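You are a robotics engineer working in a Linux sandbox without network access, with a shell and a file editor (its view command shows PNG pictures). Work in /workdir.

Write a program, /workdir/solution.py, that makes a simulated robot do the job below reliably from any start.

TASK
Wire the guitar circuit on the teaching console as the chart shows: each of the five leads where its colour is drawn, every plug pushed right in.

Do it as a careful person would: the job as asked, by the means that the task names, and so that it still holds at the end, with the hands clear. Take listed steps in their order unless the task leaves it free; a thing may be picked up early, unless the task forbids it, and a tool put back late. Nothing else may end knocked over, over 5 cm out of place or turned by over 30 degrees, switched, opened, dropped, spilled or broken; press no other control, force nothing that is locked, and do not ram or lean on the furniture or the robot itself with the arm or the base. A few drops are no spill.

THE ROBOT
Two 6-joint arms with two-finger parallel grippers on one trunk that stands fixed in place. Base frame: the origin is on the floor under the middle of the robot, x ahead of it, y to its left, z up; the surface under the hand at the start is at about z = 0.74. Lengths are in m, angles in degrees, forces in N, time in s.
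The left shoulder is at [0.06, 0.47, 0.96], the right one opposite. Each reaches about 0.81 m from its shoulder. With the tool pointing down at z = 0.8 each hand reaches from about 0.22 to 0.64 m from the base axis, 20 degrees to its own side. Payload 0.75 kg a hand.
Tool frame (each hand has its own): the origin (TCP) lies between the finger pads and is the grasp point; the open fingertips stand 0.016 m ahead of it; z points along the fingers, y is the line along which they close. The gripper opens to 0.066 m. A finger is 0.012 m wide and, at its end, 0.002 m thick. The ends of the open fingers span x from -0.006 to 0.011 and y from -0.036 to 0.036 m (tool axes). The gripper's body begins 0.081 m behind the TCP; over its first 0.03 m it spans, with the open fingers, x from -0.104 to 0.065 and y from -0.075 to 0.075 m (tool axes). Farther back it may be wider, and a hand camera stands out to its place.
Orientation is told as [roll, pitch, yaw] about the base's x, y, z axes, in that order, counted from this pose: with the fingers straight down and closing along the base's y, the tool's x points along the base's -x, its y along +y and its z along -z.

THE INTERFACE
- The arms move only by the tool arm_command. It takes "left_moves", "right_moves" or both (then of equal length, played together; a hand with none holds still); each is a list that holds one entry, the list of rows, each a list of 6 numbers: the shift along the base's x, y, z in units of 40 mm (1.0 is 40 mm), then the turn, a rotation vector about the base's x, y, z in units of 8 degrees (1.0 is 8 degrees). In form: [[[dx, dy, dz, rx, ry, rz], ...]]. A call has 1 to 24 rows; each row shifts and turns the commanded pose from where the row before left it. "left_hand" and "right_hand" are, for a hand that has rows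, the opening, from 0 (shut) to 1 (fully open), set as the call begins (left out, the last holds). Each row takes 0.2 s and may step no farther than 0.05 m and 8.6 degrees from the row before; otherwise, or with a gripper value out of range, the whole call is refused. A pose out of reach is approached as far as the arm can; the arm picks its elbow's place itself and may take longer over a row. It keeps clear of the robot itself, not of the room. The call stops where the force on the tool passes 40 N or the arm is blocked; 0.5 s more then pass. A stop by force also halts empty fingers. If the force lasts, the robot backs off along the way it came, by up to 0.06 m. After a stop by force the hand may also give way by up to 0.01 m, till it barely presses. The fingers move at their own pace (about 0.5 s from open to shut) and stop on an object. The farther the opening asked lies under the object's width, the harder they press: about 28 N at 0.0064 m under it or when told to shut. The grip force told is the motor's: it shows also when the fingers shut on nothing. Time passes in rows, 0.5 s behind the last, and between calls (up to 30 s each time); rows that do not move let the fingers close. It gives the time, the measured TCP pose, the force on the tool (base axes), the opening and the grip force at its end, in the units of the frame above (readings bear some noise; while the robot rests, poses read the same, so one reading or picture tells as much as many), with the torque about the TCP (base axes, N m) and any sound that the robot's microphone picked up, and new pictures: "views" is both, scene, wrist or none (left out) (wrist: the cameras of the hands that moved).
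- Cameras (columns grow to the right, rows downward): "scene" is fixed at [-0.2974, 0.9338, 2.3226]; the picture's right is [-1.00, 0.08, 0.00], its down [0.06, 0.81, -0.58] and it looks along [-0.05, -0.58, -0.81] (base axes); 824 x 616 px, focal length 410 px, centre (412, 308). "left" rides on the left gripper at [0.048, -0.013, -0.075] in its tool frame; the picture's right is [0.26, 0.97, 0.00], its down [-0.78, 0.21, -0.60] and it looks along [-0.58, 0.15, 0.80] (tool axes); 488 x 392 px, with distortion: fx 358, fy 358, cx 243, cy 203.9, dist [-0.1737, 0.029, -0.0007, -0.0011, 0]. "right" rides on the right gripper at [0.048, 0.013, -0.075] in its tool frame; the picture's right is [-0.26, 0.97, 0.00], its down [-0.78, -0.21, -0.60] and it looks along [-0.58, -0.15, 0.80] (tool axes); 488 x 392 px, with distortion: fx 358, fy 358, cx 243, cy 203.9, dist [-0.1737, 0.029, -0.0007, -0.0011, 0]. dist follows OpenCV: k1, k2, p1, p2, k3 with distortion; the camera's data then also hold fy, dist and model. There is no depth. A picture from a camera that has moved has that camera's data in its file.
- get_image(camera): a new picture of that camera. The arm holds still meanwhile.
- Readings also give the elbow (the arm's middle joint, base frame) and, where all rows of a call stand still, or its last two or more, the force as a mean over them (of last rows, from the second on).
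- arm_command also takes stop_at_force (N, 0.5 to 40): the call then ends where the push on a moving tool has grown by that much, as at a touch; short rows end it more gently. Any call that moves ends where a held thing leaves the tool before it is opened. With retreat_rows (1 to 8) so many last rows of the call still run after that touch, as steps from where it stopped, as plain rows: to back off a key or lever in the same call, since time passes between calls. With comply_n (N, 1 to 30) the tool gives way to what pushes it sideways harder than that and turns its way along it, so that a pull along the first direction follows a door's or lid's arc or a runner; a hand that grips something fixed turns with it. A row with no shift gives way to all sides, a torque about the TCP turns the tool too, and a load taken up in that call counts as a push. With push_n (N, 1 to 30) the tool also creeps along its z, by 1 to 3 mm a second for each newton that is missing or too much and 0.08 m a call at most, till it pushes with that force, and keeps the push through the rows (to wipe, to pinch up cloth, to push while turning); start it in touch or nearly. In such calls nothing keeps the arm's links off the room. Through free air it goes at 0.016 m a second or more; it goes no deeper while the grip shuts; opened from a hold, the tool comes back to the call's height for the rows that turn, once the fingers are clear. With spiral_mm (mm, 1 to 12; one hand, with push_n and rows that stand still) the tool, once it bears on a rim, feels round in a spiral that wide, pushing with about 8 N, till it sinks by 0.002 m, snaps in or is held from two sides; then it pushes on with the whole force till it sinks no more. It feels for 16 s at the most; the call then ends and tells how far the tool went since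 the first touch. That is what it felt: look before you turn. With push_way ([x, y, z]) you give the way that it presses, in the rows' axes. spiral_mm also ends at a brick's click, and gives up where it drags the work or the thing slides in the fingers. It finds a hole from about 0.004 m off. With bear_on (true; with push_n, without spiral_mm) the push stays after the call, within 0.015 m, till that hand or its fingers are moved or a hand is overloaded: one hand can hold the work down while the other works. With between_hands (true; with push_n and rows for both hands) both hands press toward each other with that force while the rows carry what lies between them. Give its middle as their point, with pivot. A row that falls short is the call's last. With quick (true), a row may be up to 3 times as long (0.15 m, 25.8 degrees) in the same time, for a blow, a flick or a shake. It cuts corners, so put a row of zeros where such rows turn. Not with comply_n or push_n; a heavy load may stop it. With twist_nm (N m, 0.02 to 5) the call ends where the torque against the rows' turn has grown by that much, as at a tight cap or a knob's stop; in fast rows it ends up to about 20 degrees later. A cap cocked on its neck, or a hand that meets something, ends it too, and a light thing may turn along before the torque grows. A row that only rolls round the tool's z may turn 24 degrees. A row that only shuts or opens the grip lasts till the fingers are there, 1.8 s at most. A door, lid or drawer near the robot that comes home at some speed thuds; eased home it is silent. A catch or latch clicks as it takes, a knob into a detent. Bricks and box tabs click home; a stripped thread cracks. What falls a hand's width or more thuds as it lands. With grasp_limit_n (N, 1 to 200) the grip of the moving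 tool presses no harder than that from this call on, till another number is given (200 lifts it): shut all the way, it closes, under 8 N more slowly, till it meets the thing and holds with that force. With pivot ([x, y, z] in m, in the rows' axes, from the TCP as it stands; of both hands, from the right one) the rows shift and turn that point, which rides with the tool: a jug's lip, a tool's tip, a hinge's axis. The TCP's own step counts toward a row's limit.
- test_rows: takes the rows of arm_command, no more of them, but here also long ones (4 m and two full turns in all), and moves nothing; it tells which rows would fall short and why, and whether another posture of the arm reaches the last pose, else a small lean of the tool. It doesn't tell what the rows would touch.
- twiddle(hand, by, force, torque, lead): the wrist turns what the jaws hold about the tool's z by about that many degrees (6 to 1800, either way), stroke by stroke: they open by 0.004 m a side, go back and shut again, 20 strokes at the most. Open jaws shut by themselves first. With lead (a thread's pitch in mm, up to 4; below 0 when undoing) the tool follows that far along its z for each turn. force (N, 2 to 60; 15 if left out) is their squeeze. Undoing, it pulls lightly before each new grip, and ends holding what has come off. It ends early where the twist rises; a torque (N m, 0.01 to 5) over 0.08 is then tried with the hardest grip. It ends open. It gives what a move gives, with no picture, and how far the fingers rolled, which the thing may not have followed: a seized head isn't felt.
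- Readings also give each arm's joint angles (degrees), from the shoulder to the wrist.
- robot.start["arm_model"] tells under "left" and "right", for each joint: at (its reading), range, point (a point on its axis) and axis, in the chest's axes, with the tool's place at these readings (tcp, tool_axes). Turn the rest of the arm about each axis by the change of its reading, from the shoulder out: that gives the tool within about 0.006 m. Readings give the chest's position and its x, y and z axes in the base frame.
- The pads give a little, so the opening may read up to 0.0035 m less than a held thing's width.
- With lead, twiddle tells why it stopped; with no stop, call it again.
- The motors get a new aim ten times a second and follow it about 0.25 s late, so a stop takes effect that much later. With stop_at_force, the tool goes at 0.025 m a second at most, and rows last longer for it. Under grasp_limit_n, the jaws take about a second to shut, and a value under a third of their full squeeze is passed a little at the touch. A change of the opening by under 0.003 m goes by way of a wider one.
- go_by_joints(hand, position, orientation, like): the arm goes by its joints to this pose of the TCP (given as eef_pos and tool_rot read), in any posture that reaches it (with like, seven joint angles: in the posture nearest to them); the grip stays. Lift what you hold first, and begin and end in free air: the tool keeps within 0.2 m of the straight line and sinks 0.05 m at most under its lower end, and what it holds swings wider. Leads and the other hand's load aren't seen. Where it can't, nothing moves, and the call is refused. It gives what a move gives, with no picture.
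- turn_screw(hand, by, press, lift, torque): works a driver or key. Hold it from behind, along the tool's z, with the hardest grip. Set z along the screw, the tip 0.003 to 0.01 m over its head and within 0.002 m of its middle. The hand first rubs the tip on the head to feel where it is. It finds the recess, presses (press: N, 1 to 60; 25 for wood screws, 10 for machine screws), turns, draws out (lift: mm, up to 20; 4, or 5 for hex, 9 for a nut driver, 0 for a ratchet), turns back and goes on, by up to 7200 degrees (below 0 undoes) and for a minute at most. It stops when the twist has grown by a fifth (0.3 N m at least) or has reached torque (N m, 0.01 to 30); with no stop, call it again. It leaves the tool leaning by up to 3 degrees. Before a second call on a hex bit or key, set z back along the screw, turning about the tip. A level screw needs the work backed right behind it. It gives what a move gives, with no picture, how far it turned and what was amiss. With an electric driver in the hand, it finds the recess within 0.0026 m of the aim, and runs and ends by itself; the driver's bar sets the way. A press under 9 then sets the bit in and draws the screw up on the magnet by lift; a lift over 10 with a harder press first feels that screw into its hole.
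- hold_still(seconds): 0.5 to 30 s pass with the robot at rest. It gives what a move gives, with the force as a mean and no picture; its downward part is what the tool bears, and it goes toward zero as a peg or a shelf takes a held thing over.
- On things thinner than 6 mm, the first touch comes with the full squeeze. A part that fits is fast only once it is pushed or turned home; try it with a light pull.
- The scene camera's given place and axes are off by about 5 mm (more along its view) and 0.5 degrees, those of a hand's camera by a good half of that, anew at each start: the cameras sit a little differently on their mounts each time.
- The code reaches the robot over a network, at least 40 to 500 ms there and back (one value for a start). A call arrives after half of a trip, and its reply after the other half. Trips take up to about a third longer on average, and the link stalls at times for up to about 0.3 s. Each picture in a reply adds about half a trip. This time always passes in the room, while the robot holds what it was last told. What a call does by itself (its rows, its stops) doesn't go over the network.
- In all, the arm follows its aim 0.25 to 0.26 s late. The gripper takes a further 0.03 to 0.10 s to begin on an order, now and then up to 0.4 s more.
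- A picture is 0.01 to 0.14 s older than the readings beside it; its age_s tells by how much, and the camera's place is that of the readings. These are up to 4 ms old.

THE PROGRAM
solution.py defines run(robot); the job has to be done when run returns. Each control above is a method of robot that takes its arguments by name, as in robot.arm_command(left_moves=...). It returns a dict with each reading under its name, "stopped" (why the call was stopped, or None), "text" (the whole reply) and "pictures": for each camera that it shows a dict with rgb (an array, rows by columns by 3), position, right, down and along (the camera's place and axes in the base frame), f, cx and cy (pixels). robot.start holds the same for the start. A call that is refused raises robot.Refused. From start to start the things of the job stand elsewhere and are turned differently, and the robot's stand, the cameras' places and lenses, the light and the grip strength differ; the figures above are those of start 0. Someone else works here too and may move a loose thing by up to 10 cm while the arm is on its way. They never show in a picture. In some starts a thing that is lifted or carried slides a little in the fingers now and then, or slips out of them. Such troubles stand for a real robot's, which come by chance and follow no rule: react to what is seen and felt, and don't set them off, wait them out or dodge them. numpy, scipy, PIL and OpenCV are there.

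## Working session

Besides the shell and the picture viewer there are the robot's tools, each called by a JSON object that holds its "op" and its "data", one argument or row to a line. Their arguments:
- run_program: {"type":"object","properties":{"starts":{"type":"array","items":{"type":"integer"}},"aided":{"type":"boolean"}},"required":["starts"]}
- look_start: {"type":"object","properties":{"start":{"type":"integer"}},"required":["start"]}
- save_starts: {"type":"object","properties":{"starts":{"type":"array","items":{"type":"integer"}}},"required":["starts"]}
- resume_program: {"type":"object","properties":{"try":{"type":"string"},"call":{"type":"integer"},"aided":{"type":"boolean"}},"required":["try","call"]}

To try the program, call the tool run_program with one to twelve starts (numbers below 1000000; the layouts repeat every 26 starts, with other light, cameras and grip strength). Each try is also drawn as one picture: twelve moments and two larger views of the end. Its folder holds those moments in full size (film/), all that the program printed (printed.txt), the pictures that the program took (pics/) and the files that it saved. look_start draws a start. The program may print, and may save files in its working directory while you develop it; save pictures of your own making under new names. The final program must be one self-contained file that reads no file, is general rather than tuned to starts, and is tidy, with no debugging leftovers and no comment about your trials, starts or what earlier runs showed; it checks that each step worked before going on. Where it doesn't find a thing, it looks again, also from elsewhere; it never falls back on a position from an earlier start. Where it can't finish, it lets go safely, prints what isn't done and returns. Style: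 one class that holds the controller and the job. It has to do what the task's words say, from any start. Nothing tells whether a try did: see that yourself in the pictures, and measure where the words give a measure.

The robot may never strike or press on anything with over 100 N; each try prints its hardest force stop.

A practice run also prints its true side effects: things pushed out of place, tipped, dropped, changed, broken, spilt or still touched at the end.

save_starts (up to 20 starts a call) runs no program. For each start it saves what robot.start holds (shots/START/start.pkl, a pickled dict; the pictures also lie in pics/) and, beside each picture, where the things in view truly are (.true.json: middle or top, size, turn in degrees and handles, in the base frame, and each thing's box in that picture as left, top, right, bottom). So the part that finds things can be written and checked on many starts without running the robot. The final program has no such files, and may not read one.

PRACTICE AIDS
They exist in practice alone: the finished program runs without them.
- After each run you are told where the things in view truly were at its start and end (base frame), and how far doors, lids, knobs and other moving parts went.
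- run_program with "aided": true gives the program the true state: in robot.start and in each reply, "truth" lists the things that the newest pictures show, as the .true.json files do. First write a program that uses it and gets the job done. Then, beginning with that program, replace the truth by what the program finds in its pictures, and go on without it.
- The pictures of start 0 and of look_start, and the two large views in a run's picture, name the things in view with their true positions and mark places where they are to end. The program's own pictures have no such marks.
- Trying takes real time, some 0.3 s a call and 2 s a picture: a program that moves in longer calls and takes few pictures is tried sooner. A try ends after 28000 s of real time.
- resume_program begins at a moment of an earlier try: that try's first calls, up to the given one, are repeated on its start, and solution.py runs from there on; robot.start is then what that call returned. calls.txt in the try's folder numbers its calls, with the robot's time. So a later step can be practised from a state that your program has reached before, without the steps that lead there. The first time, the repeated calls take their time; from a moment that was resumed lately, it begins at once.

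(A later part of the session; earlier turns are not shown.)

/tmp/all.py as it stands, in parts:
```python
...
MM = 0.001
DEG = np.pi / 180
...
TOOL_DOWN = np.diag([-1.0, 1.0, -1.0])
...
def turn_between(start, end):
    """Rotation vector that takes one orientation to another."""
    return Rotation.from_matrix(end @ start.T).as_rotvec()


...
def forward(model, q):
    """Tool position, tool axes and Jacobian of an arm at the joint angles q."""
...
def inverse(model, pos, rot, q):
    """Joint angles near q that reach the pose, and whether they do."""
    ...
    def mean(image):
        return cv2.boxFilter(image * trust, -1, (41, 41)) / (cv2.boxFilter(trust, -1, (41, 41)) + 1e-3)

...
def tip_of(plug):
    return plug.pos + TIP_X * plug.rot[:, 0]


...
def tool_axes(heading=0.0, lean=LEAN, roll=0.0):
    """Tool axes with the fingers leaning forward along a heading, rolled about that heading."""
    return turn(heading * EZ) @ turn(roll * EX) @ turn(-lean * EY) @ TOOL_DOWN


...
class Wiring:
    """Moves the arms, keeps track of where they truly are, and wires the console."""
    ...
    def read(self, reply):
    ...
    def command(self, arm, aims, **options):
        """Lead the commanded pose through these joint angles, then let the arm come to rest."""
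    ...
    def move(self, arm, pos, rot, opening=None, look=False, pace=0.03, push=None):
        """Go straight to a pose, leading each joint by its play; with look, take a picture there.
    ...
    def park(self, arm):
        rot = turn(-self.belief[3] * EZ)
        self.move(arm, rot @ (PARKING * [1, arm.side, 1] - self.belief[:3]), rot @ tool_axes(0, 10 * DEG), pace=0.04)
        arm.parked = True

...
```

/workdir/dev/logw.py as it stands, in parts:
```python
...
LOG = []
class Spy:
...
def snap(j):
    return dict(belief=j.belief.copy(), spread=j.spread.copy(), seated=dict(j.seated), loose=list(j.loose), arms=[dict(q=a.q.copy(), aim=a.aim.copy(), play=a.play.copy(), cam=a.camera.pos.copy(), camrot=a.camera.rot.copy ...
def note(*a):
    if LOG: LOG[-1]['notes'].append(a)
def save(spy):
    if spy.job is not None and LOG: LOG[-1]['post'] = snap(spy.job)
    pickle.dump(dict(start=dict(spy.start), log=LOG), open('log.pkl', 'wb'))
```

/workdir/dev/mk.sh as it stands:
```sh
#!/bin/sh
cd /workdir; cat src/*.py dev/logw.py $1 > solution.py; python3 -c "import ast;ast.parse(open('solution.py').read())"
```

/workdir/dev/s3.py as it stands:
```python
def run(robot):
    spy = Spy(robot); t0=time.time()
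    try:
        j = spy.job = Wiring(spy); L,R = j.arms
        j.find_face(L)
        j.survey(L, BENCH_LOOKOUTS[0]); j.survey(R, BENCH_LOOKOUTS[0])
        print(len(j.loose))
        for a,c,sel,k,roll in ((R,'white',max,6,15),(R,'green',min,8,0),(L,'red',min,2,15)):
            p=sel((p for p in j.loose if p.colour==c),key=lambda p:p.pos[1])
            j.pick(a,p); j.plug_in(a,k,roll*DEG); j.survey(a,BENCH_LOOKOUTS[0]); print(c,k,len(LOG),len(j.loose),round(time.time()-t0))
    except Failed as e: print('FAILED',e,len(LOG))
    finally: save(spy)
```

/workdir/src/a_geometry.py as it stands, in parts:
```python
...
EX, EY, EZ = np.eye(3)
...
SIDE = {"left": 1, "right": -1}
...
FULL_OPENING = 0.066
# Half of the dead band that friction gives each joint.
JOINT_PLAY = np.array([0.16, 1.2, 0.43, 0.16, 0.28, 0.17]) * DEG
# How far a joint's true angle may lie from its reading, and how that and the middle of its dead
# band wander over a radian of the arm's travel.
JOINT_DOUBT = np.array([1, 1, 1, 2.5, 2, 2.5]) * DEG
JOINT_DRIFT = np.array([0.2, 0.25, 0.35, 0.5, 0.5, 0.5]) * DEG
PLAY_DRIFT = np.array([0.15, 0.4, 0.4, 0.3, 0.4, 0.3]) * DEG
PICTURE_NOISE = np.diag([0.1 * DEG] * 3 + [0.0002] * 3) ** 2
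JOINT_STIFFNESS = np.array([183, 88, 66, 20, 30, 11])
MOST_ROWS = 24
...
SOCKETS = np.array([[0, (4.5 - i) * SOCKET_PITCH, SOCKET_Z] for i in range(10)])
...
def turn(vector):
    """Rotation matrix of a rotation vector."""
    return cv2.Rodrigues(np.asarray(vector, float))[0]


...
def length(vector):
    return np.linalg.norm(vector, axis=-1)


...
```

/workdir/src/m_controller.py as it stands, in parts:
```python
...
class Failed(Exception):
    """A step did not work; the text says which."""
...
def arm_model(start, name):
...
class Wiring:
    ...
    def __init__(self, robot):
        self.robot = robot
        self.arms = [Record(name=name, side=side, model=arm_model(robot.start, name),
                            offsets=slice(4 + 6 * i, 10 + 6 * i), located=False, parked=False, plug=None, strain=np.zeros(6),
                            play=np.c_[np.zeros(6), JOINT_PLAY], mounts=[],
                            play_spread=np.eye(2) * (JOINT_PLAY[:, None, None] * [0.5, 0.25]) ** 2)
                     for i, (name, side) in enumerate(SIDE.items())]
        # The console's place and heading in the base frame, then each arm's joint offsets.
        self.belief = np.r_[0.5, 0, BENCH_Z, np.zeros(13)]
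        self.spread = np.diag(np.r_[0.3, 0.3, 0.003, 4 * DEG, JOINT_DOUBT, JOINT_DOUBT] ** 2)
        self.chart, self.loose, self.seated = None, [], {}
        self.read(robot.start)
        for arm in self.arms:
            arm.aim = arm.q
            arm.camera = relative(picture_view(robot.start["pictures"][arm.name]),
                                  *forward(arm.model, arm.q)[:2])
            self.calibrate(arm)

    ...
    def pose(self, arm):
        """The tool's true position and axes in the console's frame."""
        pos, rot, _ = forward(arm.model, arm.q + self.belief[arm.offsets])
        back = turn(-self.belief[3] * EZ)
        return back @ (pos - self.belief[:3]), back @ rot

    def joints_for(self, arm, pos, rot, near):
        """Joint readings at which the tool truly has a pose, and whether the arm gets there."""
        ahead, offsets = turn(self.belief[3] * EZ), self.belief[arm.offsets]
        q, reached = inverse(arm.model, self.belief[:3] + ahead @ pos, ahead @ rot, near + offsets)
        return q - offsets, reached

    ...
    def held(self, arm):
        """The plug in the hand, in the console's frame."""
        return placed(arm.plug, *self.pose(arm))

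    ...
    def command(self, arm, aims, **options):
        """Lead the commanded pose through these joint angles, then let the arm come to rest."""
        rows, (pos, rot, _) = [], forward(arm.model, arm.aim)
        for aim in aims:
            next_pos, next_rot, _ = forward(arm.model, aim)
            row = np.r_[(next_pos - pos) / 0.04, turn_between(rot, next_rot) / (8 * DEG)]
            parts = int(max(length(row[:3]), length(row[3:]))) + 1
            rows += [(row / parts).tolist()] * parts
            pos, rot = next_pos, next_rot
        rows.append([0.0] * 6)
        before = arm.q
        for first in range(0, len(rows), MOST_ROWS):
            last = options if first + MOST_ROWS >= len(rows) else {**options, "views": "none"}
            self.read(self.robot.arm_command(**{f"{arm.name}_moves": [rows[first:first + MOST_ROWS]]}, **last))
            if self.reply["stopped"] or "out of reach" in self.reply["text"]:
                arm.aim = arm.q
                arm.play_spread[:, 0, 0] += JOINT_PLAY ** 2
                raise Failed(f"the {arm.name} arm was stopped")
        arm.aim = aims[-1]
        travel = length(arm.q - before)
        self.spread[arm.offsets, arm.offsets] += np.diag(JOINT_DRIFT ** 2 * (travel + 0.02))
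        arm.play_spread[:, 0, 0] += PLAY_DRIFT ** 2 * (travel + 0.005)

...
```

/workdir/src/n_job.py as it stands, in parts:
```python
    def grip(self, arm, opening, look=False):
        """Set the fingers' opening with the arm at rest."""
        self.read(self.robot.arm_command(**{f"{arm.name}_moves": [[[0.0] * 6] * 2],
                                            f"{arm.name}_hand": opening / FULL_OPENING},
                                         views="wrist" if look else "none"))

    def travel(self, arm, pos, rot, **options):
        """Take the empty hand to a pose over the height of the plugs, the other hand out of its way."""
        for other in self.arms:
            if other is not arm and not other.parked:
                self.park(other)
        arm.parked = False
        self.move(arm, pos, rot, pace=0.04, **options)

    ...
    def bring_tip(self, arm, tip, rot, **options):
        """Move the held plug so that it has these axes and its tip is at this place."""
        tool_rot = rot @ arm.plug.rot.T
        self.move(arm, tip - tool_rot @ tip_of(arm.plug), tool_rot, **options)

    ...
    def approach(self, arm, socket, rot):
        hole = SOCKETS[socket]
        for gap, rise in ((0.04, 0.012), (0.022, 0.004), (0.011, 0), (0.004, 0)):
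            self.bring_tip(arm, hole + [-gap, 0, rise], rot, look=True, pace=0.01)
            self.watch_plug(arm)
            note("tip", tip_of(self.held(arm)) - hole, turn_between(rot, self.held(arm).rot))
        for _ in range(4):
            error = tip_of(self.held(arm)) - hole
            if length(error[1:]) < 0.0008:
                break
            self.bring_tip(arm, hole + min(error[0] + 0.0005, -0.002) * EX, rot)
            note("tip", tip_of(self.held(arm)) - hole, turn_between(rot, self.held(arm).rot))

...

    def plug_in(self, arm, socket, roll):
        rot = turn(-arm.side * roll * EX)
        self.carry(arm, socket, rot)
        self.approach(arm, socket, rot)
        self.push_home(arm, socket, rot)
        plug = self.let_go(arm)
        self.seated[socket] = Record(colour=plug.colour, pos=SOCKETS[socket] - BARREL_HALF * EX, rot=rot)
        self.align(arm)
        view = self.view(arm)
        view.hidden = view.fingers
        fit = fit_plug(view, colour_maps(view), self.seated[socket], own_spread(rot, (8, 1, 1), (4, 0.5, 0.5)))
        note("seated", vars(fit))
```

{"op": "run_program", "data": {
  "starts": [0],
  "aided": true
}}

```text
start 0: the program ran to its end; ended at 48 s after 32 calls; force stops 0; side effects: none; picture: runs/018_start0/film.png
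truly, at the start (base frame, m): red lead middle [0.275, 0.134, 0.743]; red plug middle [0.401, 0.179, 0.746], turned -82.0 degrees; red plug middle [0.409, 0.125, 0.746], turned -82.0 degrees; yellow lead middle [0.319, 0.356, 0.743]; yellow plug middle [0.449, 0.326, 0.746], turned -115.0 degrees; yellow plug middle [0.427, 0.277, 0.746], turned -115.0 degrees; blue lead middle [0.344, 0.058, 0.743]; blue plug middle [0.476, 0.08, 0.746], turned -92.0 degrees; blue plug middle [0.474, 0.026, 0.746], turned -92.0 degrees; green lead middle [0.31, -0.146, 0.743]; green plug middle [0.442, -0.164, 0.746], turned -109.0 degrees; green plug middle [0.424, -0.215, 0.746], turned -109.0 degrees; white lead middle [0.31, -0.043, 0.743]; white plug middle [0.439, -0.008, 0.746], turned -86.0 degrees; white plug middle [0.442, -0.062, 0.746], turned -86.0 degrees
truly, at the end (base frame, m): red lead middle [0.275, 0.134, 0.743]; red plug middle [0.401, 0.179, 0.746], turned -82.0 degrees; red plug middle [0.409, 0.125, 0.746], turned -82.0 degrees; yellow lead middle [0.319, 0.356, 0.743]; yellow plug middle [0.449, 0.326, 0.746], turned -115.0 degrees; yellow plug middle [0.427, 0.277, 0.746], turned -115.0 degrees; blue lead middle [0.344, 0.058, 0.743]; blue plug middle [0.476, 0.08, 0.746], turned -92.0 degrees; blue plug middle [0.474, 0.026, 0.746], turned -92.0 degrees; green lead middle [0.31, -0.146, 0.743]; green plug middle [0.424, -0.215, 0.746], turned -109.0 degrees; white lead middle [0.31, -0.043, 0.743]; white plug middle [0.439, -0.008, 0.746], turned -86.0 degrees; white plug middle [0.442, -0.062, 0.746], turned -86.0 degrees; wiring chart middle [0.82, 0.063, 0.873], turned -79.0 degrees; knurled brass nut middle [0.485, 0.64, 0.745], turned -90.0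 degrees
    32.1 q  51.00  40.40  84.10 -30.30  29.50  77.70 | lead   0.14   1.47  -1.71   0.06   1.14   0.17 | tau   0.14   1.58   1.63   0.25   0.44   0.03 |   2.06   2.17  -6.18
  hold    33.7 q  51.00  40.40  84.30 -30.30  29.40  77.70 | lead   0.14   1.43  -1.91   0.06   1.28   0.17 | tau   0.13   0.40   0.84   0.09   0.24  -0.02 |   2.76   2.77  -4.68
j2 -2     34.7 q  51.00  40.50  82.80 -30.60  29.40  78.10 | lead   0.15   1.29  -2.38   0.30   1.27  -0.13 | tau   0.85  -0.32  -2.48  -0.14  -1.37  -0.01 |   4.23   5.30  -0.59
  hold    36.3 q  51.00  40.60  82.70 -30.60  29.40  78.10 | lead   0.12   1.26  -2.29   0.45   1.23  -0.23 | tau   0.43  -0.34  -2.07  -0.20  -1.09  -0.04 |   3.93   5.00  -0.89
j0 2      37.3 q  53.00  40.90  82.30 -30.20  29.50  78.00 | lead   0.14   0.93  -1.91  -0.06   1.15  -0.01 | tau   0.44  -0.55  -2.44  -0.15  -1.26   0.02 |   3.58   4.19   0.71
  hold    38.9 q  53.00  41.00  82.20 -30.20  29.50  78.00 | lead   0.16   0.92  -1.85  -0.17   1.21   0.10 | tau   0.36   0.02  -1.62  -0.08  -0.92   0.02 |   3.38   3.79   0.41
j0 -2     39.9 q  51.40  41.10  82.10 -30.60  29.60  78.30 | lead  -0.19   0.79  -1.77   0.37   1.07  -0.36 | tau   0.42  -0.71  -2.62  -0.20  -1.31   0.01 |   5.33   1.80   1.01
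  hold    41.4 q  51.40  41.10  82.00 -30.50  29.70  78.20 | lead  -0.18   0.74  -1.66   0.31   1.03  -0.28 | tau   0.23  -0.47  -1.97  -0.13  -0.96   0.03 |   5.03   1.60   1.01
46        42.4 q  51.20  41.10  82.00 -26.60  29.60  74.50 | lead  -0.06   0.69  -1.56   0.27   1.09  -0.41 | tau   0.32  -0.39  -0.86  -0.01  -0.47   0.02 |   3.72   1.94   0.66
  hold    43.5 q  51.20  41.20  82.00 -26.60  29.60  74.40 | lead  -0.07   0.67  -1.54   0.35   1.06  -0.57 | tau   0.20   0.73   0.11   0.04  -0.14  -0.01 |   3.62   2.04   0.76
  hold    44.5 q  51.20  41.20  82.00 -26.60  29.60  74.40 | lead  -0.07   0.66  -1.54   0.36   1.07  -0.58 | tau   0.03   0.33  -0.23   0.01  -0.22   0.03 |   3.62   2.04   0.86
  hold    45.6 q  51.20  41.20  82.00 -26.50  29.60  74.40 | lead  -0.06   0.67  -1.56   0.37   1.09  -0.59 | tau  -0.13  -0.08  -0.57  -0.06  -0.30   0.00 |   3.62   2.14   0.96
zero      46.6 q  51.20  41.20  82.00 -26.50  29.60  74.40 | lead  -0.04   0.66  -1.57   0.37   1.11  -0.58 | tau   0.08  -0.19  -0.89  -0.07  -0.49   0.01 |   3.52   2.24   1.06
zero      47.6 q  51.20  41.20  82.00 -26.50  29.60  74.40 | lead  -0.04   0.65  -1.57   0.38   1.12  -0.59 | tau   0.06   0.75   0.29   0.03  -0.00  -0.02 |   3.52   2.24   1.16
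```

```bash
cd /workdir; head -21 runs/018_start0/printed.txt
```

```text
start      2.2 q  61.40  22.60  61.60   0.00  96.70  61.30 | lead   0.00   0.04   0.03  -0.00  -0.07   0.00 | tau  -0.07  -1.15  -2.00  -0.05  -1.01   0.04 |   0.10   0.20  -0.50
  hold     3.7 q  61.40  22.60  61.50   0.00  96.70  61.30 | lead   0.02  -0.06   0.25   0.00  -0.19   0.02 | tau  -0.03  -1.01  -1.81  -0.03  -0.94  -0.00 |  -0.20  -0.10  -0.80
move       5.5 q  64.60   3.40  91.30 -15.80  72.50  53.20 | lead   0.31  -0.47   0.10  -0.44  -0.18   0.63 | tau  -0.22   0.52   2.67   0.18   1.54  -0.06 |  -0.92   0.30   3.40
  hold     7.1 q  64.60   3.40  91.40 -15.80  72.50  53.20 | lead   0.30  -0.42   0.02  -0.43  -0.16   0.61 | tau  -0.34   0.26   2.36   0.09   1.45  -0.04 |  -0.72   0.50   3.50
move      10.2 q  51.00  40.50  84.10 -29.50  29.50  77.30 | lead   0.15   1.50  -2.23  -0.59   0.59   1.07 | tau   0.56  -0.48  -2.62  -0.18  -1.56   0.01 |   5.11   5.95  -2.31
  hold    11.7 q  51.00  40.60  84.00 -29.50  29.50  77.40 | lead   0.11   1.44  -2.07  -0.38   0.47   0.82 | tau   0.54  -0.15  -2.11  -0.14  -1.33  -0.01 |   4.71   5.55  -2.61
move      14.7 q  64.90   4.00  90.40 -16.00  72.60  54.50 | lead   0.28  -0.51  -1.45  -0.28   1.01   0.16 | tau   0.41  -1.41  -1.15   0.02  -0.01  -0.00 |  -0.29   1.47  12.05
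  hold    16.3 q  65.00   4.00  90.30 -16.00  72.60  54.50 | lead   0.25  -0.42  -1.44  -0.26   1.05   0.16 | tau  -0.18  -1.59  -1.08  -0.23   0.12  -0.02 |  -0.19   1.37  11.25
move      19.4 q  51.20  39.90  83.80 -30.80  29.40  78.60 | lead  -0.03   1.95  -3.48   0.71   1.36  -0.77 | tau   0.16  -0.57  -2.45  -0.29  -1.39  -0.05 |   7.83   7.70  -1.09
  hold    20.9 q  51.20  40.00  83.70 -30.80  29.40  78.60 | lead  -0.00   1.93  -3.32   0.61   1.31  -0.71 | tau  -0.03  -0.69  -2.32  -0.32  -1.27  -0.06 |   7.33   7.30  -1.69
j3 2      21.9 q  51.10  40.10  83.20 -28.80  29.30  78.60 | lead   0.06   1.78  -2.83   0.60   1.32  -0.73 | tau   0.38   0.14  -1.94  -0.08  -1.10   0.03 |   5.23   5.83  -3.16
  hold    23.5 q  51.10  40.10  83.10 -28.70  29.40  78.60 | lead   0.06   1.73  -2.69   0.52   1.25  -0.63 | tau   0.80   0.04  -1.98   0.00  -1.17   0.04 |   4.93   5.53  -3.36
j3 -2     24.5 q  51.10  40.10  83.10 -30.70  29.40  78.70 | lead   0.08   1.72  -2.68   0.44   1.31  -0.68 | tau   0.24   0.06  -1.82  -0.21  -1.05  -0.06 |   4.93   5.30  -3.29
  hold    26.1 q  51.10  40.20  83.00 -30.70  29.40  78.70 | lead   0.07   1.67  -2.54   0.43   1.19  -0.74 | tau   0.26  -0.72  -2.07  -0.27  -1.03  -0.08 |   4.63   5.10  -3.49
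j4 2      27.0 q  51.10  40.20  83.00 -31.40  30.80  78.90 | lead   0.09   1.67  -2.63   1.15   1.96  -0.90 | tau   0.15   0.71   0.84   0.08   0.42  -0.03 |   3.20   3.59  -4.38
  hold    28.6 q  51.10  40.20  83.00 -31.40  30.80  78.90 | lead   0.07   1.66  -2.72   1.28   1.92  -1.06 | tau  -0.56   0.90   1.01  -0.02   0.56  -0.05 |   3.50   3.99  -3.88
j4 -2     29.6 q  51.10  40.30  82.90 -30.50  30.00  78.40 | lead   0.11   1.52  -2.57   0.30   0.67  -0.46 | tau   0.53  -0.26  -2.17  -0.12  -1.37   0.01 |   5.23   7.40  -0.99
  hold    31.2 q  51.10  40.40  82.80 -30.60  29.90  78.40 | lead   0.09   1.46  -2.46   0.36   0.82  -0.48 | tau   0.25   0.24  -1.25  -0.13  -0.92  -0.03 |   4.83   6.40  -1.39
j2 2      32.1 q  51.00  40.40  84.10 -30.30  29.50  77.70 | lead   0.14   1.47  -1.71   0.06   1.14   0.17 | tau   0.14   1.58   1.63   0.25   0.44   0.03 |   2.06   2.17  -6.18
  hold    33.7 q  51.00  40.40  84.30 -30.30  29.40  77.70 | lead   0.14   1.43  -1.91   0.06   1.28   0.17 | tau   0.13   0.40   0.84   0.09   0.24  -0.02 |   2.76   2.77  -4.68
j2 -2     34.7 q  51.00  40.50  82.80 -30.60  29.40  78.10 | lead   0.15   1.29  -2.38   0.30   1.27  -0.13 | tau   0.85  -0.32  -2.48  -0.14  -1.37  -0.01 |   4.23   5.30  -0.59
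```

```bash
cd /workdir; cat > dev/s4.py <<'E'
def run(robot):
    spy = Spy(robot)
    f=lambda v:' '.join(f'{x:5.2f}' for x in v)
    out=open('out.txt','w')
    try:
        j = spy.job = Wiring(spy); L,R = j.arms; j.belief[:2]=[.538,.04]
        j.park(L); a=R
        def show(t):
            o=j.reply; p,Rr,_=forward(a.model,a.aim); pm=np.array(o['right_eef_pos']); Rm=Rotation.from_euler('xyz',o['right_tool_rot'],degrees=True).as_matrix()@TOOL_DOWN
            print(f"{t:6s}{o['time']:6.1f} lag",f((p-pm)*1e3),'|',f(turn_between(Rm,Rr)/DEG),'| lead',f((a.aim-a.q)/DEG),'|',a.force.round(0),file=out)
        def hold(n=2,s=1):
            for _ in range(n): j.read(spy.hold_still(seconds=s)); show(' hold')
        def step(d,n,t):
            for _ in range(n):
                p,Rr,_=forward(a.model,a.aim); j.command(a,[inverse(a.model,p+np.array(d)*MM,Rr,a.aim)[0]]); show(t)
        B=np.array([-.12,-.0825,.08]),tool_axes(0,30*DEG,15*DEG)
        j.move(a,*B); show('move'); hold(3,3); hold(2,15)
        step([2,0,0],10,'+x'); hold(2,5); step([-2,0,0],8,'-x'); hold(1,5)
        step([10,0,0],4,'+X'); hold(1,5); step([0,0,2],8,'+z'); hold(1,5)
        for _ in range(3): step([-60,0,100],1,'up'); step([60,0,-100],1,'down')
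        hold(2,10)
    except Failed as e: print('FAILED',e,len(LOG))
    finally: save(spy); out.close()
E
dev/mk.sh dev/s4.py
```

```text
(no output)
```

{"op": "run_program", "data": {
  "starts": [0],
  "aided": true
}}

```text
start 0: the program ran to its end; ended at 134 s after 50 calls; force stops 0; side effects: none; picture: runs/019_start0/film.png
truly, at the start (base frame, m): red lead middle [0.275, 0.134, 0.743]; red plug middle [0.401, 0.179, 0.746], turned -82.0 degrees; red plug middle [0.409, 0.125, 0.746], turned -82.0 degrees; yellow lead middle [0.319, 0.356, 0.743]; yellow plug middle [0.449, 0.326, 0.746], turned -115.0 degrees; yellow plug middle [0.427, 0.277, 0.746], turned -115.0 degrees; blue lead middle [0.344, 0.058, 0.743]; blue plug middle [0.476, 0.08, 0.746], turned -92.0 degrees; blue plug middle [0.474, 0.026, 0.746], turned -92.0 degrees; green lead middle [0.31, -0.146, 0.743]; green plug middle [0.442, -0.164, 0.746], turned -109.0 degrees; green plug middle [0.424, -0.215, 0.746], turned -109.0 degrees; white lead middle [0.31, -0.043, 0.743]; white plug middle [0.439, -0.008, 0.746], turned -86.0 degrees; white plug middle [0.442, -0.062, 0.746], turned -86.0 degrees
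truly, at the end (base frame, m): red lead middle [0.275, 0.134, 0.743]; red plug middle [0.401, 0.179, 0.746], turned -82.0 degrees; red plug middle [0.409, 0.125, 0.746], turned -82.0 degrees; yellow lead middle [0.319, 0.356, 0.743]; yellow plug middle [0.449, 0.326, 0.746], turned -115.0 degrees; yellow plug middle [0.427, 0.277, 0.746], turned -115.0 degrees; blue lead middle [0.344, 0.058, 0.743]; blue plug middle [0.476, 0.08, 0.746], turned -92.0 degrees; blue plug middle [0.474, 0.026, 0.746], turned -92.0 degrees; green lead middle [0.31, -0.146, 0.743]; green plug middle [0.424, -0.215, 0.746], turned -109.0 degrees; white lead middle [0.31, -0.043, 0.743]; white plug middle [0.439, -0.008, 0.746], turned -86.0 degrees; white plug middle [0.442, -0.062, 0.746], turned -86.0 degrees; wiring chart middle [0.82, 0.063, 0.873], turned -79.0 degrees; knurled brass nut middle [0.485, 0.64, 0.745], turned -90.0 degrees
```

```bash
cd /workdir; cat runs/019_start0/out.txt
```

```text
move     5.0 lag  3.02 -0.73 -8.54 | -0.45  0.43 -0.49 | lead -0.31  1.38 -0.89  0.21  0.14 -0.01 | [1. 2. 2.]
 hold    8.5 lag  3.42  0.17 -7.14 | -0.27  0.40 -0.50 | lead -0.31  1.32 -1.05  0.43  0.17 -0.19 | [-1.  1.  2.]
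 hold   12.1 lag  3.52  0.67 -6.14 | -0.20  0.29 -0.45 | lead -0.28  1.24 -1.08  0.33  0.17 -0.14 | [-1.  1.  2.]
 hold   15.7 lag  3.62  1.07 -5.34 | -0.11  0.28 -0.50 | lead -0.27  1.18 -1.15  0.41  0.22 -0.15 | [-1.  0.  2.]
 hold   31.3 lag  3.52  1.67 -3.64 | -0.04  0.17 -0.45 | lead -0.20  1.01 -1.18  0.40  0.30 -0.18 | [-1. -1.  1.]
 hold   46.9 lag  3.62  2.07 -2.34 |  0.03  0.06 -0.51 | lead -0.16  0.90 -1.21  0.30  0.39 -0.03 | [-1. -1.  1.]
+x      47.8 lag  4.52  3.26 -2.34 |  0.12  0.05 -0.26 | lead -0.23  1.06 -1.51  0.59  0.27 -0.55 | [-1. -2.  1.]
+x      48.8 lag  4.93  4.66 -2.14 |  0.21  0.04 -0.31 | lead -0.17  1.22 -1.86  0.72  0.40 -0.59 | [-4. -4.  1.]
+x      49.8 lag  4.83  5.45 -1.64 |  0.30  0.02 -0.36 | lead -0.11  1.24 -1.99  0.77  0.47 -0.53 | [-5. -6.  3.]
+x      50.8 lag  4.63  4.95 -2.34 |  0.21  0.04 -0.41 | lead -0.09  1.28 -1.92  0.63  0.49 -0.36 | [-4. -5.  1.]
+x      51.8 lag  4.03  4.84 -2.54 |  0.12  0.05 -0.36 | lead -0.03  1.26 -1.85  0.58  0.53 -0.33 | [-5. -7.  2.]
+x      52.8 lag  4.83  5.84 -2.64 |  0.12  0.05 -0.36 | lead -0.04  1.46 -2.23  0.77  0.67 -0.55 | [-4. -5.  3.]
+x      53.8 lag  4.43  5.93 -2.54 |  0.12  0.05 -0.36 | lead  0.01  1.43 -2.19  0.73  0.69 -0.47 | [-5. -6.  2.]
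+x      54.8 lag  4.43  5.83 -2.34 |  0.02 -0.04 -0.40 | lead  0.06  1.42 -2.22  0.50  0.83 -0.26 | [-4. -6.  3.]
+x      55.8 lag  4.33  4.42 -2.24 | -0.05  0.07 -0.45 | lead -0.03  1.27 -2.00  0.66  0.85 -0.44 | [-5. -6.  2.]
+x      56.8 lag  4.63  3.02 -1.94 | -0.14  0.08 -0.60 | lead -0.12  1.14 -1.83  0.59  0.93 -0.35 | [-5. -7.  2.]
 hold   62.4 lag  3.93  2.12 -2.54 | -0.21  0.19 -0.44 | lead -0.16  1.04 -1.56  0.73  0.78 -0.60 | [-3. -3.  2.]
 hold   67.9 lag  3.53  2.02 -2.24 | -0.21  0.19 -0.44 | lead -0.13  0.96 -1.47  0.70  0.79 -0.55 | [-2. -2.  2.]
-x      68.9 lag  1.23  2.21 -2.24 | -0.21  0.19 -0.44 | lead  0.11  0.78 -1.11  0.38  0.75 -0.01 | [ 0. -0.  1.]
-x      69.9 lag  0.23  3.01 -0.84 | -0.12  0.18 -0.30 | lead  0.22  0.57 -1.03  0.53  0.75 -0.17 | [3. 4. 2.]
-x      70.9 lag -0.37  4.10  0.56 |  0.13  0.05 -0.25 | lead  0.34  0.41 -0.94  0.34  0.60  0.13 | [2. 4. 1.]
-x      71.9 lag  0.13  3.70  1.96 |  0.21  0.03 -0.30 | lead  0.26  0.22 -0.88  0.50  0.62 -0.04 | [2. 4. 1.]
-x      72.8 lag  1.03  3.99  3.76 |  0.37 -0.09 -0.31 | lead  0.19  0.06 -0.94  0.55  0.60 -0.14 | [ 2.  4. -1.]
-x      73.8 lag  0.83  3.79  5.26 |  0.46 -0.10 -0.26 | lead  0.17 -0.19 -0.79  0.68  0.57 -0.31 | [3. 4. 0.]
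-x      74.8 lag  1.73  5.09  7.26 |  0.71 -0.23 -0.32 | lead  0.17 -0.27 -1.03  0.76  0.61 -0.33 | [ 3.  5. -1.]
-x      75.8 lag  1.93  6.08  9.46 |  0.87 -0.36 -0.23 | lead  0.20 -0.47 -1.11  0.87  0.64 -0.50 | [ 3.  6. -1.]
 hold   81.4 lag  2.73  6.38  9.56 |  0.86 -0.45 -0.33 | lead  0.19 -0.37 -1.30  0.72  0.75 -0.34 | [ 2.  4. -1.]
+X      82.4 lag  5.13  7.78  6.06 |  0.69 -0.43 -0.42 | lead  0.11  0.51 -2.20  0.74  0.94 -0.42 | [-4. -4.  0.]
+X      83.4 lag  4.63  4.28 -2.24 | -0.13  0.08 -0.49 | lead -0.04  1.32 -2.12  0.69  1.00 -0.49 | [-4. -6.  2.]
+X      84.4 lag  4.63  3.88 -2.64 | -0.13  0.08 -0.49 | lead -0.06  1.33 -2.06  0.56  0.94 -0.35 | [-6. -7.  1.]
+X      85.4 lag  5.03  4.08 -1.44 | -0.06 -0.03 -0.55 | lead -0.04  1.25 -2.15  0.40  1.02 -0.18 | [-6. -7.  2.]
 hold   91.0 lag  4.03  3.38 -1.74 | -0.13  0.08 -0.49 | lead -0.02  1.13 -1.88  0.49  0.98 -0.27 | [-4. -4.  2.]
+z      91.9 lag  4.53  4.18  0.46 |  0.03 -0.04 -0.40 | lead -0.03  0.96 -1.98  0.62  1.00 -0.48 | [-4. -4.  1.]
+z      92.9 lag  4.73  4.48  2.56 |  0.10 -0.15 -0.45 | lead -0.00  0.76 -2.02  0.58  1.14 -0.42 | [-1. -3. -0.]
+z      93.9 lag  5.03  4.78  4.76 |  0.25 -0.37 -0.46 | lead  0.02  0.52 -1.94  0.33  1.10 -0.19 | [-3. -3. -1.]
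+z      94.9 lag  5.13  5.18  6.86 |  0.41 -0.50 -0.46 | lead  0.04  0.29 -1.90  0.29  1.09 -0.13 | [-2. -2. -1.]
+z      95.9 lag  5.53  5.78  9.16 |  0.66 -0.63 -0.52 | lead  0.04  0.07 -1.91  0.29  1.06 -0.04 | [-1. -2. -1.]
+z      96.9 lag  5.53  5.88 11.06 |  0.66 -0.63 -0.52 | lead  0.05 -0.13 -1.97  0.49  1.28 -0.27 | [ 0.  0. -2.]
+z      97.9 lag  6.13  6.58 13.16 |  0.99 -0.87 -0.44 | lead  0.02 -0.34 -1.88  0.34  1.00 -0.16 | [-1. -2. -3.]
+z      98.9 lag  6.43  7.08 15.26 |  1.23 -1.10 -0.50 | lead  0.05 -0.56 -1.81  0.07  0.88  0.19 | [-2. -3. -3.]
 hold  104.5 lag  5.53  6.18 13.06 |  1.08 -0.88 -0.39 | lead  0.02 -0.46 -1.60  0.24  0.76 -0.03 | [-1. -1. -2.]
up     105.8 lag -0.27 -0.62  9.96 |  0.86 -0.45 -0.33 | lead  0.02 -1.22  0.23 -0.05  0.15  0.36 | [ 5.  6. -2.]
down   107.2 lag  5.73  4.48 -1.64 |  0.26 -0.27 -0.36 | lead -0.12  1.27 -1.92 -0.02  0.36  0.13 | [-5. -7.  1.]
up     108.6 lag  1.63  0.58 10.56 |  0.86 -0.45 -0.33 | lead -0.10 -0.92 -0.41  0.17  0.39 -0.00 | [ 5.  7. -1.]
down   110.0 lag  6.63  2.78 -4.24 |  0.17 -0.26 -0.20 | lead -0.34  1.43 -1.65 -0.13 -0.09 -0.03 | [-5. -6.  2.]
up     111.4 lag  0.33 -1.12 10.76 |  0.95 -0.46 -0.48 | lead -0.06 -1.31  0.22 -0.03  0.18  0.42 | [ 5.  8. -2.]
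down   112.8 lag  4.33  3.68 -0.84 |  0.17 -0.26 -0.20 | lead -0.06  0.94 -1.50 -0.05  0.31  0.05 | [-6. -6.  2.]
 hold  123.4 lag  2.23  1.98 -1.54 | -0.06 -0.03 -0.25 | lead  0.01  0.70 -0.99 -0.00  0.40  0.11 | [-2. -3.  1.]
 hold  133.9 lag  1.63  1.78 -1.34 | -0.06 -0.03 -0.25 | lead  0.05  0.59 -0.83 -0.08  0.37  0.22 | [-1. -2.  0.]
```

```bash
cd /workdir; python3 - <<'E'
p='src/a_geometry.py'; s=open(p).read()
s=s.replace("JOINT_PLAY = np.array([0.16, 1.2, 0.43, 0.16, 0.28, 0.17]) * DEG","JOINT_PLAY = np.array([0.09, 1.1, 0.35, 0.03, 0.15, 0.03]) * DEG")
s=s.replace("PLAY_DRIFT = np.array([0.15, 0.4, 0.4, 0.3, 0.4, 0.3]) * DEG\n","")
s=s.replace("""# How far a joint's true angle may lie from its reading, and how that and the middle of its dead
# band wander over a radian of the arm's travel.""","""# How far a joint's true angle may lie from its reading, and how that wanders over a radian of travel.""")
open(p,'w').write(s)
p='src/m_controller.py'; s=open(p).read()
a=s.index("        self.arms = [Record("); b=s.index("        # The console's place and heading")
s=s[:a]+'''        self.arms = [Record(name=name, side=side, model=arm_model(robot.start, name),
                            offsets=slice(4 + 6 * i, 10 + 6 * i), slack=np.zeros(6), mounts=[],
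                            located=False, parked=False, plug=None)
                     for i, (name, side) in enumerate(SIDE.items())]
'''+s[b:]
a=s.index("        before = arm.q\n        for first in range")
s=s[:a]+'''        before, lead = arm.q, arm.aim - arm.q
        for first in range(0, len(rows), MOST_ROWS):
            last = options if first + MOST_ROWS >= len(rows) else {**options, "views": "none"}
            self.read(self.robot.arm_command(**{f"{arm.name}_moves": [rows[first:first + MOST_ROWS]]}, **last))
            if self.reply["stopped"] or "out of reach" in self.reply["text"]:
                arm.aim, arm.slack = arm.q, np.zeros(6)
                raise Failed(f"the {arm.name} arm was stopped")
        arm.aim = aims[-1]
        arm.slack = np.clip(arm.slack + (arm.aim - arm.q - lead) / JOINT_PLAY, -1, 1)
        self.spread[arm.offsets, arm.offsets] += np.diag(JOINT_DRIFT ** 2 * (length(arm.q - before) + 0.02))

    def move(self, arm, pos, rot, opening=None, look=False, pace=0.03):
        """Go straight to a pose, taking up each joint's play; with look, take a picture there."""
        start, start_rot = self.pose(arm)
        swing = turn_between(start_rot, rot)
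        steps = int(max(length(pos - start) / pace, length(swing) / (6 * DEG))) + 1
        q, slack, aims, before = arm.q, arm.slack, [], arm.q
        for share in np.arange(1, steps + 1) / steps:
            goal, reached = self.joints_for(arm, start + share * (pos - start), turn(share * swing) @ start_rot, q)
            if not reached:
                raise Failed(f"the {arm.name} arm cannot reach its goal")
            way = np.clip((goal - q) * steps / (0.06 * DEG), -1, 1)
            q, slack = goal, slack + np.abs(way) * (np.sign(way) - slack)
            aims.append(q + arm.aim - arm.q + (slack - arm.slack) * JOINT_PLAY)
        options = {} if opening is None else {f"{arm.name}_hand": opening / FULL_OPENING}
        self.command(arm, aims, views="wrist" if look else "none", **options)
        arm.slack = np.where(way * (arm.q - before) > 0.15 * DEG, np.sign(way), arm.slack)

    def nudge(self, arm, shift, swing=np.zeros(3), look=False):
        """Shift and turn the commanded pose a little, in the console's axes."""
        ahead = turn(self.belief[3] * EZ)
        pos, rot, _ = forward(arm.model, arm.aim)
        aim, reached = inverse(arm.model, pos + ahead @ shift, turn(ahead @ swing) @ rot, arm.aim)
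        if not reached:
            raise Failed(f"the {arm.name} arm cannot reach its goal")
        self.command(arm, [aim], views="wrist" if look else "none")
'''
open(p,'w').write(s)
p='src/n_job.py'; s=open(p).read()
a=s.index("        for _ in range(4):\n            error = tip_of"); b=s.index("    def plug_in")
s=s[:a]+'''
    def enter(self, arm, socket, rot):
        """Creep the tip into the socket, steering it at each step; tells the force read in free motion."""
        hole, forces, behind = SOCKETS[socket], [], 0
        for _ in range(25):
            tip = tip_of(self.held(arm))
            error = (tip - hole) * [0, 1, 1]
            if tip[0] > 0.006:
                return np.mean(forces[-4:], axis=0)
            if behind > 0.005 or (tip[0] > -0.001 and length(error) > 0.0035):
                break
            step = np.interp(length(error), [0.0007, 0.002], [0.0015, 0.0002]) if tip[0] < 0.0025 else 0.002
            self.bring_tip(arm, tip - (0.8 if tip[0] < 0.001 else 0.4) * error + step * EX, rot)
            gained = tip_of(self.held(arm))[0] - tip[0]
            behind = max(behind + step - gained, 0) if tip[0] > -0.003 else 0
            forces.append(arm.force)
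            note("enter", tip_of(self.held(arm)) - hole, turn_between(rot, self.held(arm).rot), behind * 1e3)
        raise Failed("missed")

    def push_home(self, arm, socket, rot, free):
        hole, snapped, still, lead = SOCKETS[socket], False, 0, arm.aim - arm.q
        for _ in range(45):
            plug = self.held(arm)
            load = arm.force - free
            shift = np.array([0.002 if load[0] > -22 else 0, 0.00035 * load[1], 0.0006 * load[2]])
            self.nudge(arm, shift, 0.8 * turn_between(plug.rot, rot), look=True)
            snapped = snapped or "snap" in str(self.reply.get("heard"))
            now = tip_of(self.held(arm))
            note("push", now - hole, turn_between(rot, self.held(arm).rot), snapped)
            still = still + 1 if now[0] - tip_of(plug)[0] < 0.0003 else 0
            if snapped and still >= 2:
                self.command(arm, [arm.q + lead])
                return
        raise Failed("jammed")

    def let_go(self, arm):
        pos, rot = self.pose(arm)
        self.grip(arm, 0.023)
        plug, arm.plug = self.held(arm), None
        self.move(arm, pos - 0.045 * rot[:, 2], rot, look=True, pace=0.015)
        return plug

'''+s[b:]
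s=s.replace("self.push_home(arm, socket, rot)\n","self.push_home(arm, socket, rot, self.enter(arm, socket, rot))\n        probe(self, arm)\n")
s=s.replace("(0.011, 0), (0.004, 0))","(0.012, 0.001), (0.006, 0))")
open(p,'w').write(s)
s=open('dev/logw.py').read().replace("play=a.play.copy()","slack=a.slack.copy()"); open('dev/logw.py','w').write(s)
s=open('dev/s3.py').read()
open('dev/s3.py','w').write('''def probe(j,a):
    if len(j.seated) not in (0,2): return
    j.nudge(a,np.array([.002,0,0]))
    for d in ([0,4,0],[0,-4,0],[0,-4,0],[0,4,0],[0,0,-6],[0,0,6],[0,0,10],[0,0,6],[0,0,-16],[5,0,0],[-5,0,0]): j.nudge(a,np.array(d)*MM)
    j.nudge(a,np.array([-.002,0,0]))
'''+s)
E
dev/mk.sh dev/s3.py
```

```text
(no output)
```

{"op": "run_program", "data": {
  "starts": [0],
  "aided": true
}}

```text
start 0: the program ran to its end; ended at 103 s after 70 calls; force stops 0; side effects: none; picture: runs/020_start0/film.png
truly, at the start (base frame, m): red lead middle [0.275, 0.134, 0.743]; red plug middle [0.401, 0.179, 0.746], turned -82.0 degrees; red plug middle [0.409, 0.125, 0.746], turned -82.0 degrees; yellow lead middle [0.319, 0.356, 0.743]; yellow plug middle [0.449, 0.326, 0.746], turned -115.0 degrees; yellow plug middle [0.427, 0.277, 0.746], turned -115.0 degrees; blue lead middle [0.344, 0.058, 0.743]; blue plug middle [0.476, 0.08, 0.746], turned -92.0 degrees; blue plug middle [0.474, 0.026, 0.746], turned -92.0 degrees; green lead middle [0.31, -0.146, 0.743]; green plug middle [0.442, -0.164, 0.746], turned -109.0 degrees; green plug middle [0.424, -0.215, 0.746], turned -109.0 degrees; white lead middle [0.31, -0.043, 0.743]; white plug middle [0.439, -0.008, 0.746], turned -86.0 degrees; white plug middle [0.442, -0.062, 0.746], turned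 -86.0 degrees
truly, at the end (base frame, m): red lead middle [0.275, 0.134, 0.743]; red plug middle [0.401, 0.179, 0.746], turned -82.0 degrees; red plug middle [0.409, 0.125, 0.746], turned -82.0 degrees; yellow lead middle [0.319, 0.356, 0.743]; yellow plug middle [0.449, 0.326, 0.746], turned -115.0 degrees; yellow plug middle [0.427, 0.277, 0.746], turned -115.0 degrees; blue lead middle [0.344, 0.058, 0.743]; blue plug middle [0.476, 0.08, 0.746], turned -92.0 degrees; blue plug middle [0.474, 0.026, 0.746], turned -92.0 degrees; green lead middle [0.312, -0.147, 0.743]; green plug middle [0.442, -0.164, 0.746], turned -109.0 degrees; green plug middle [0.428, -0.213, 0.751], turned -109.0 degrees; white lead middle [0.373, -0.03, 0.75]; white plug middle [0.536, -0.042, 0.772], turned -90.0 degrees; white plug middle [0.444, -0.062, 0.746], turned -71.0 degrees; knurled brass nut middle [0.485, 0.64, 0.745], turned -90.0 degrees
10
white 6 64 9 103
FAILED the green plug slipped out 70
```

```bash
cd /workdir/dev; python3 lg.py 020_start0 "range(4,70)" | cut -c1-210
```

```text
4 r pick/travel [-4. -7.  2.] 25.9    | hover white [-111.3   -48.04    6.5 ] r[ 0.47 -0.44  3.66] b0.83 s0.73
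5 r pick [-5. -8.  3.] 25.9    | near white [-109.93  -48.02    6.53] r[ 0.41 -0.36  3.54] b0.87 s0.77
6 r pick [-7. -9.  5.] 26.1    | 
7 r pick [-5. -9.  3.] 25.9    | grasp [ 1.5 -0.7  0.6]
8 r  [-2. -4.  4.] 12.2   T[439.  -8. 747.] 4 90 | 
9 r carry/bring_tip [ 0. -2. -3.] 12.2   T[439.  -5. 794.] 4 90 | held white [ 4.31 -0.3  12.74] r[-0.04 -0.24 -0.09] b0.48 s0.91 True
10 r carry/bring_tip [ 5.  8. -4.] 12.2   T[452. -39. 802.] 0 90 | 
11 r approach/bring_tip [-4. -6.  2.] 12.2   T[464. -44. 782.] 0 89 | held white [ 3.9  -0.37 13.18] r[ 0.22 -1.14 -0.47] b0.64 s0.93 True ; tip [-40.3  -1.1   9.7] [-0.4 -0.8 -0. ]
12 r approach/bring_tip [-6. -8.  2.] 12.2   T[483. -43. 776.] -1 88 | held white [ 4.1  -0.32 12.93] r[ 0.25 -0.87 -0.41] b0.66 s0.93 True ; tip [-21.4  -0.4   2.7] [ 0.   0.5 -0.2]
13 r approach/bring_tip [-4. -4.  2.] 12.2   T[493. -43. 774.] 0 89 | held white [ 4.19 -0.32 12.85] r[ 0.11 -0.56 -0.26] b0.68 s0.91 True ; tip [-11.8  -0.6   0.4] [0.3 0.4 0.2]
14 r approach/bring_tip [-6. -8.  2.] 12.2   T[499. -43. 772.] -1 89 | held white [ 4.23 -0.33 12.83] r[ 0.25 -0.45 -0.24] b0.69 s0.92 True ; tip [-5.6 -0.9 -0.6] [-0.1  0.3 -0.2]
15 r enter/bring_tip [-6. -5.  2.] 12.2   T[501. -43. 773.] 0 90 | enter [-3.4 -0.7  1.2] [-0.2 -0.4  0. ] 0.0
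16 r enter/bring_tip [-5. -6.  3.] 12.2   T[500. -42. 772.] 0 89 | enter [-4.1  0.8 -0.3] [0.  0.2 0.1] 0.0
17 r enter/bring_tip [-5. -6.  1.] 12.2   T[501. -42. 772.] 0 89 | enter [-3.5  0.2 -0.3] [0.  0.2 0.1] 0.0
18 r enter/bring_tip [-3. -3.  3.] 12.2   T[503. -43. 774.] 0 90 | enter [-1.  -0.5  1.1] [-0.1 -0.4 -0. ] 0.0
19 r enter/bring_tip [-6. -7.  2.] 12.2   T[503. -43. 771.] 0 89 | enter [-1.1 -0.1 -1.2] [ 0.2  0.3 -0. ] 1.1
20 r enter/bring_tip [-1. -0.  2.] 12.2   T[505. -43. 772.] 0 90 | enter [ 1.  -1.2  0.1] [-0.1 -0.3 -0.2] 0.0
21 r enter/bring_tip [-6. -6.  1.] 12.2   T[506. -41. 773.] 0 89 | enter [1.5 1.2 0.6] [ 0.2  0.1 -0.1] 0.5
22 r enter/bring_tip [-5. -7.  2.] 12.2   T[506. -42. 773.] 0 89 | enter [2.  0.6 0.9] [-0.2  0.   0. ] 0.8
23 r enter/bring_tip [-3. -3.  2.] 12.2   T[508. -41. 773.] 0 89 | enter [3.1 1.  1. ] [ 0.2 -0.2 -0.1] 0.9
24 r enter/bring_tip [-5. -7.  3.] 12.2   T[508. -42. 773.] 0 89 | enter [3.9 0.3 0.5] [-0.1  0.2  0.5] 2.0
25 r enter/bring_tip [-6. -7.  3.] 12.2   T[510. -42. 772.] 0 89 | enter [ 5.9  0.2 -0.1] [-0.1 -0.   0.1] 2.1
26 r enter/bring_tip [-7. -7.  2.] 12.2   T[513. -42. 773.] 0 89 | enter [8.3 0.2 0.2] [ 0.1  0.1 -0. ] 1.7
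27 r plug_in/push_home [-7. -8.  2.] 12.2   T[514. -43. 772.] 0 89 | push [ 9.3 -0.3  0.1] [ 0.1  0.1 -0. ] False
28 r plug_in/push_home [-7. -7.  2.] 12.2   T[516. -42. 772.] 0 89 | push [11.2  0.1 -0.1] [0.2 0.1 0.1] False
29 r plug_in/push_home [-9. -8.  3.] 12.2   T[517. -42. 772.] 0 89 | push [13.1  0.1 -0. ] [-0.1 -0.1 -0.1] False
30 r plug_in/push_home [-11.  -9.   5.] 12.2   T[518. -42. 772.] -1 89 | push [13.5  0.3 -0.1] [-0.1  0.  -0.2] False
31 r plug_in/push_home [-10.  -8.   2.] 12.2   T[520. -42. 772.] -1 89 | push [15.3  0.1  0.1] [-0.1  0.  -0.1] False
32 r plug_in/push_home [-6. -3.  2.] 12.2   T[522. -42. 772.] 0 89 | push [17.3  0.2 -0.2] [0.2 0.2 0.2] False
33 r plug_in/push_home [-12.  -8.   3.] 12.2   T[524. -42. 773.] 0 89 | push [19.4  0.1 -0.2] [0.1 0.2 0.1] False
34 r plug_in/push_home [-11.  -7.   4.] 12.2   T[524. -42. 772.] -1 89 | push [19.9  0.1 -0.2] [-0.   0.  -0.1] False
35 r plug_in/push_home [-13.  -9.   4.] 12.2   T[524. -42. 772.] -1 89 | push [20.2  0.2 -0.1] [-0.   0.  -0.2] False
36 r plug_in/push_home [-15. -10.   3.] 12.2   T[525. -42. 772.] 0 89 | push [20.5  0.2 -0.2] [-0.2  0.3  0.1] False
37 r plug_in/push_home [-18. -12.   4.] 12.2   T[525. -42. 772.] 0 89 | push [21.1  0.1 -0.2] [-0.1  0.2  0.2] False
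38 r plug_in/push_home [-13.  -3.   3.] 12.2   T[526. -42. 772.] 0 89 | push [21.9  0.2 -0.3] [-0.   0.2  0.1] False
39 r plug_in/push_home [-17.  -9.   4.] 12.2   T[526. -42. 772.] 0 89 | push [22.   0.3 -0.4] [-0.1  0.1  0.1] False
40 r plug_in/push_home [-14.  -4.   1.] 12.2   T[527. -43. 772.] 0 89 | push [23.3  0.2 -0.4] [-0.2  0.1  0.7] False
41 r plug_in/push_home [-16.  -9.   3.] 12.2   T[530. -42. 772.] -1 90 | push [26.   0.2 -0.3] [-0.1 -0.2 -0.1] False
42 r plug_in/push_home [-19. -10.   2.] 12.2   T[532. -42. 772.] -1 89 | push [27.7  0.4 -0.4] [ 0.   0.1 -0.2] False
43 r plug_in/push_home [-16.  -8.   2.] 12.2   T[533. -42. 772.] -1 89 | push [29.1  0.1 -0.5] [-0.   0.   0.1] False
44 r plug_in/push_home [-18. -10.   3.] 12.2 snap  T[536. -42. 772.] -1 89 | push [31.8  0.1 -0.2] [0.1 0.  0.1] True
45 r plug_in/push_home [-20.  -8.   4.] 12.2   T[536. -42. 772.] 0 89 | push [32.   0.2 -0.3] [0.2 0.1 0.2] True
46 r plug_in/push_home [-21. -10.   4.] 12.2   T[536. -42. 772.] 0 90 | push [32.   0.3 -0.5] [0.1 0.2 0.3] True
47 r plug_in [-10. -10.   5.] 12.2   T[536. -42. 772.] -1 90 | 
48 r plug_in/probe [-14. -12.   5.] 12.2   T[536. -42. 772.] -1 89 | 
49 r plug_in/probe [-20. -17.   9.] 12.2   T[536. -42. 772.] -1 90 | 
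50 r plug_in/probe [-10.  -6.  10.] 12.2   T[536. -42. 772.] -1 90 | 
51 r plug_in/probe [-3.  1.  9.] 12.2   T[536. -42. 772.] -1 91 | 
52 r plug_in/probe [-11.  -9.   7.] 12.2   T[536. -42. 772.] -1 91 | 
53 r plug_in/probe [-14. -10.  10.] 12.2   T[536. -42. 772.] -1 91 | 
54 r plug_in/probe [-12. -11.   7.] 12.2   T[536. -42. 772.] -1 91 | 
55 r plug_in/probe [-3. -4. -4.] 12.2   T[536. -42. 772.] 0 90 | 
56 r plug_in/probe [-0. -2. -6.] 12.2   T[536. -43. 772.] 0 89 | 
57 r plug_in/probe [-10.  -6.   5.] 12.2   T[536. -42. 772.] -1 90 | 
58 r plug_in/probe [-22. -20.  10.] 12.2   T[536. -42. 772.] -1 90 | 
59 r plug_in/probe [-8. -4. 12.] 12.2   T[536. -42. 772.] -1 91 | 
60 r plug_in/probe [-3.  1.  9.] 12.2   T[536. -42. 772.] -1 91 | 
61 r plug_in [0. 0. 2.] 22.9    | 
62 r plug_in/let_go [ 7.  7. -3.] 22.9    | seated white [-14.   -82.1   33.06] r[19.21 -0.99  0.05] b0.92 s0.82
63 r look_from/travel [ 0. -1. -5.] 66.2    | 
64 r pick/travel [0. 2. 3.] 26.1    | hover green [-124.32 -253.2     6.38] r[  0.02   0.13 -19.52] b0.98 s0.43
65 r pick [-4. -5.  4.] 26.1    | near green [-123.24 -253.21    5.82] r[ -2.24  -0.17 -19.22] b0.96 s0.48
66 r pick [-10.  -6.  11.] 26.7    | 
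67 r pick [ 1.  5. -1.] 26.0    | grasp [2.9 2.9 1.7]
68 r  [2. 5. 0.] 12.3   T[ 426. -212.  746.] -18 90 | 
69 r carry/bring_tip [-1. -1. -4.] 0.0    | 
```

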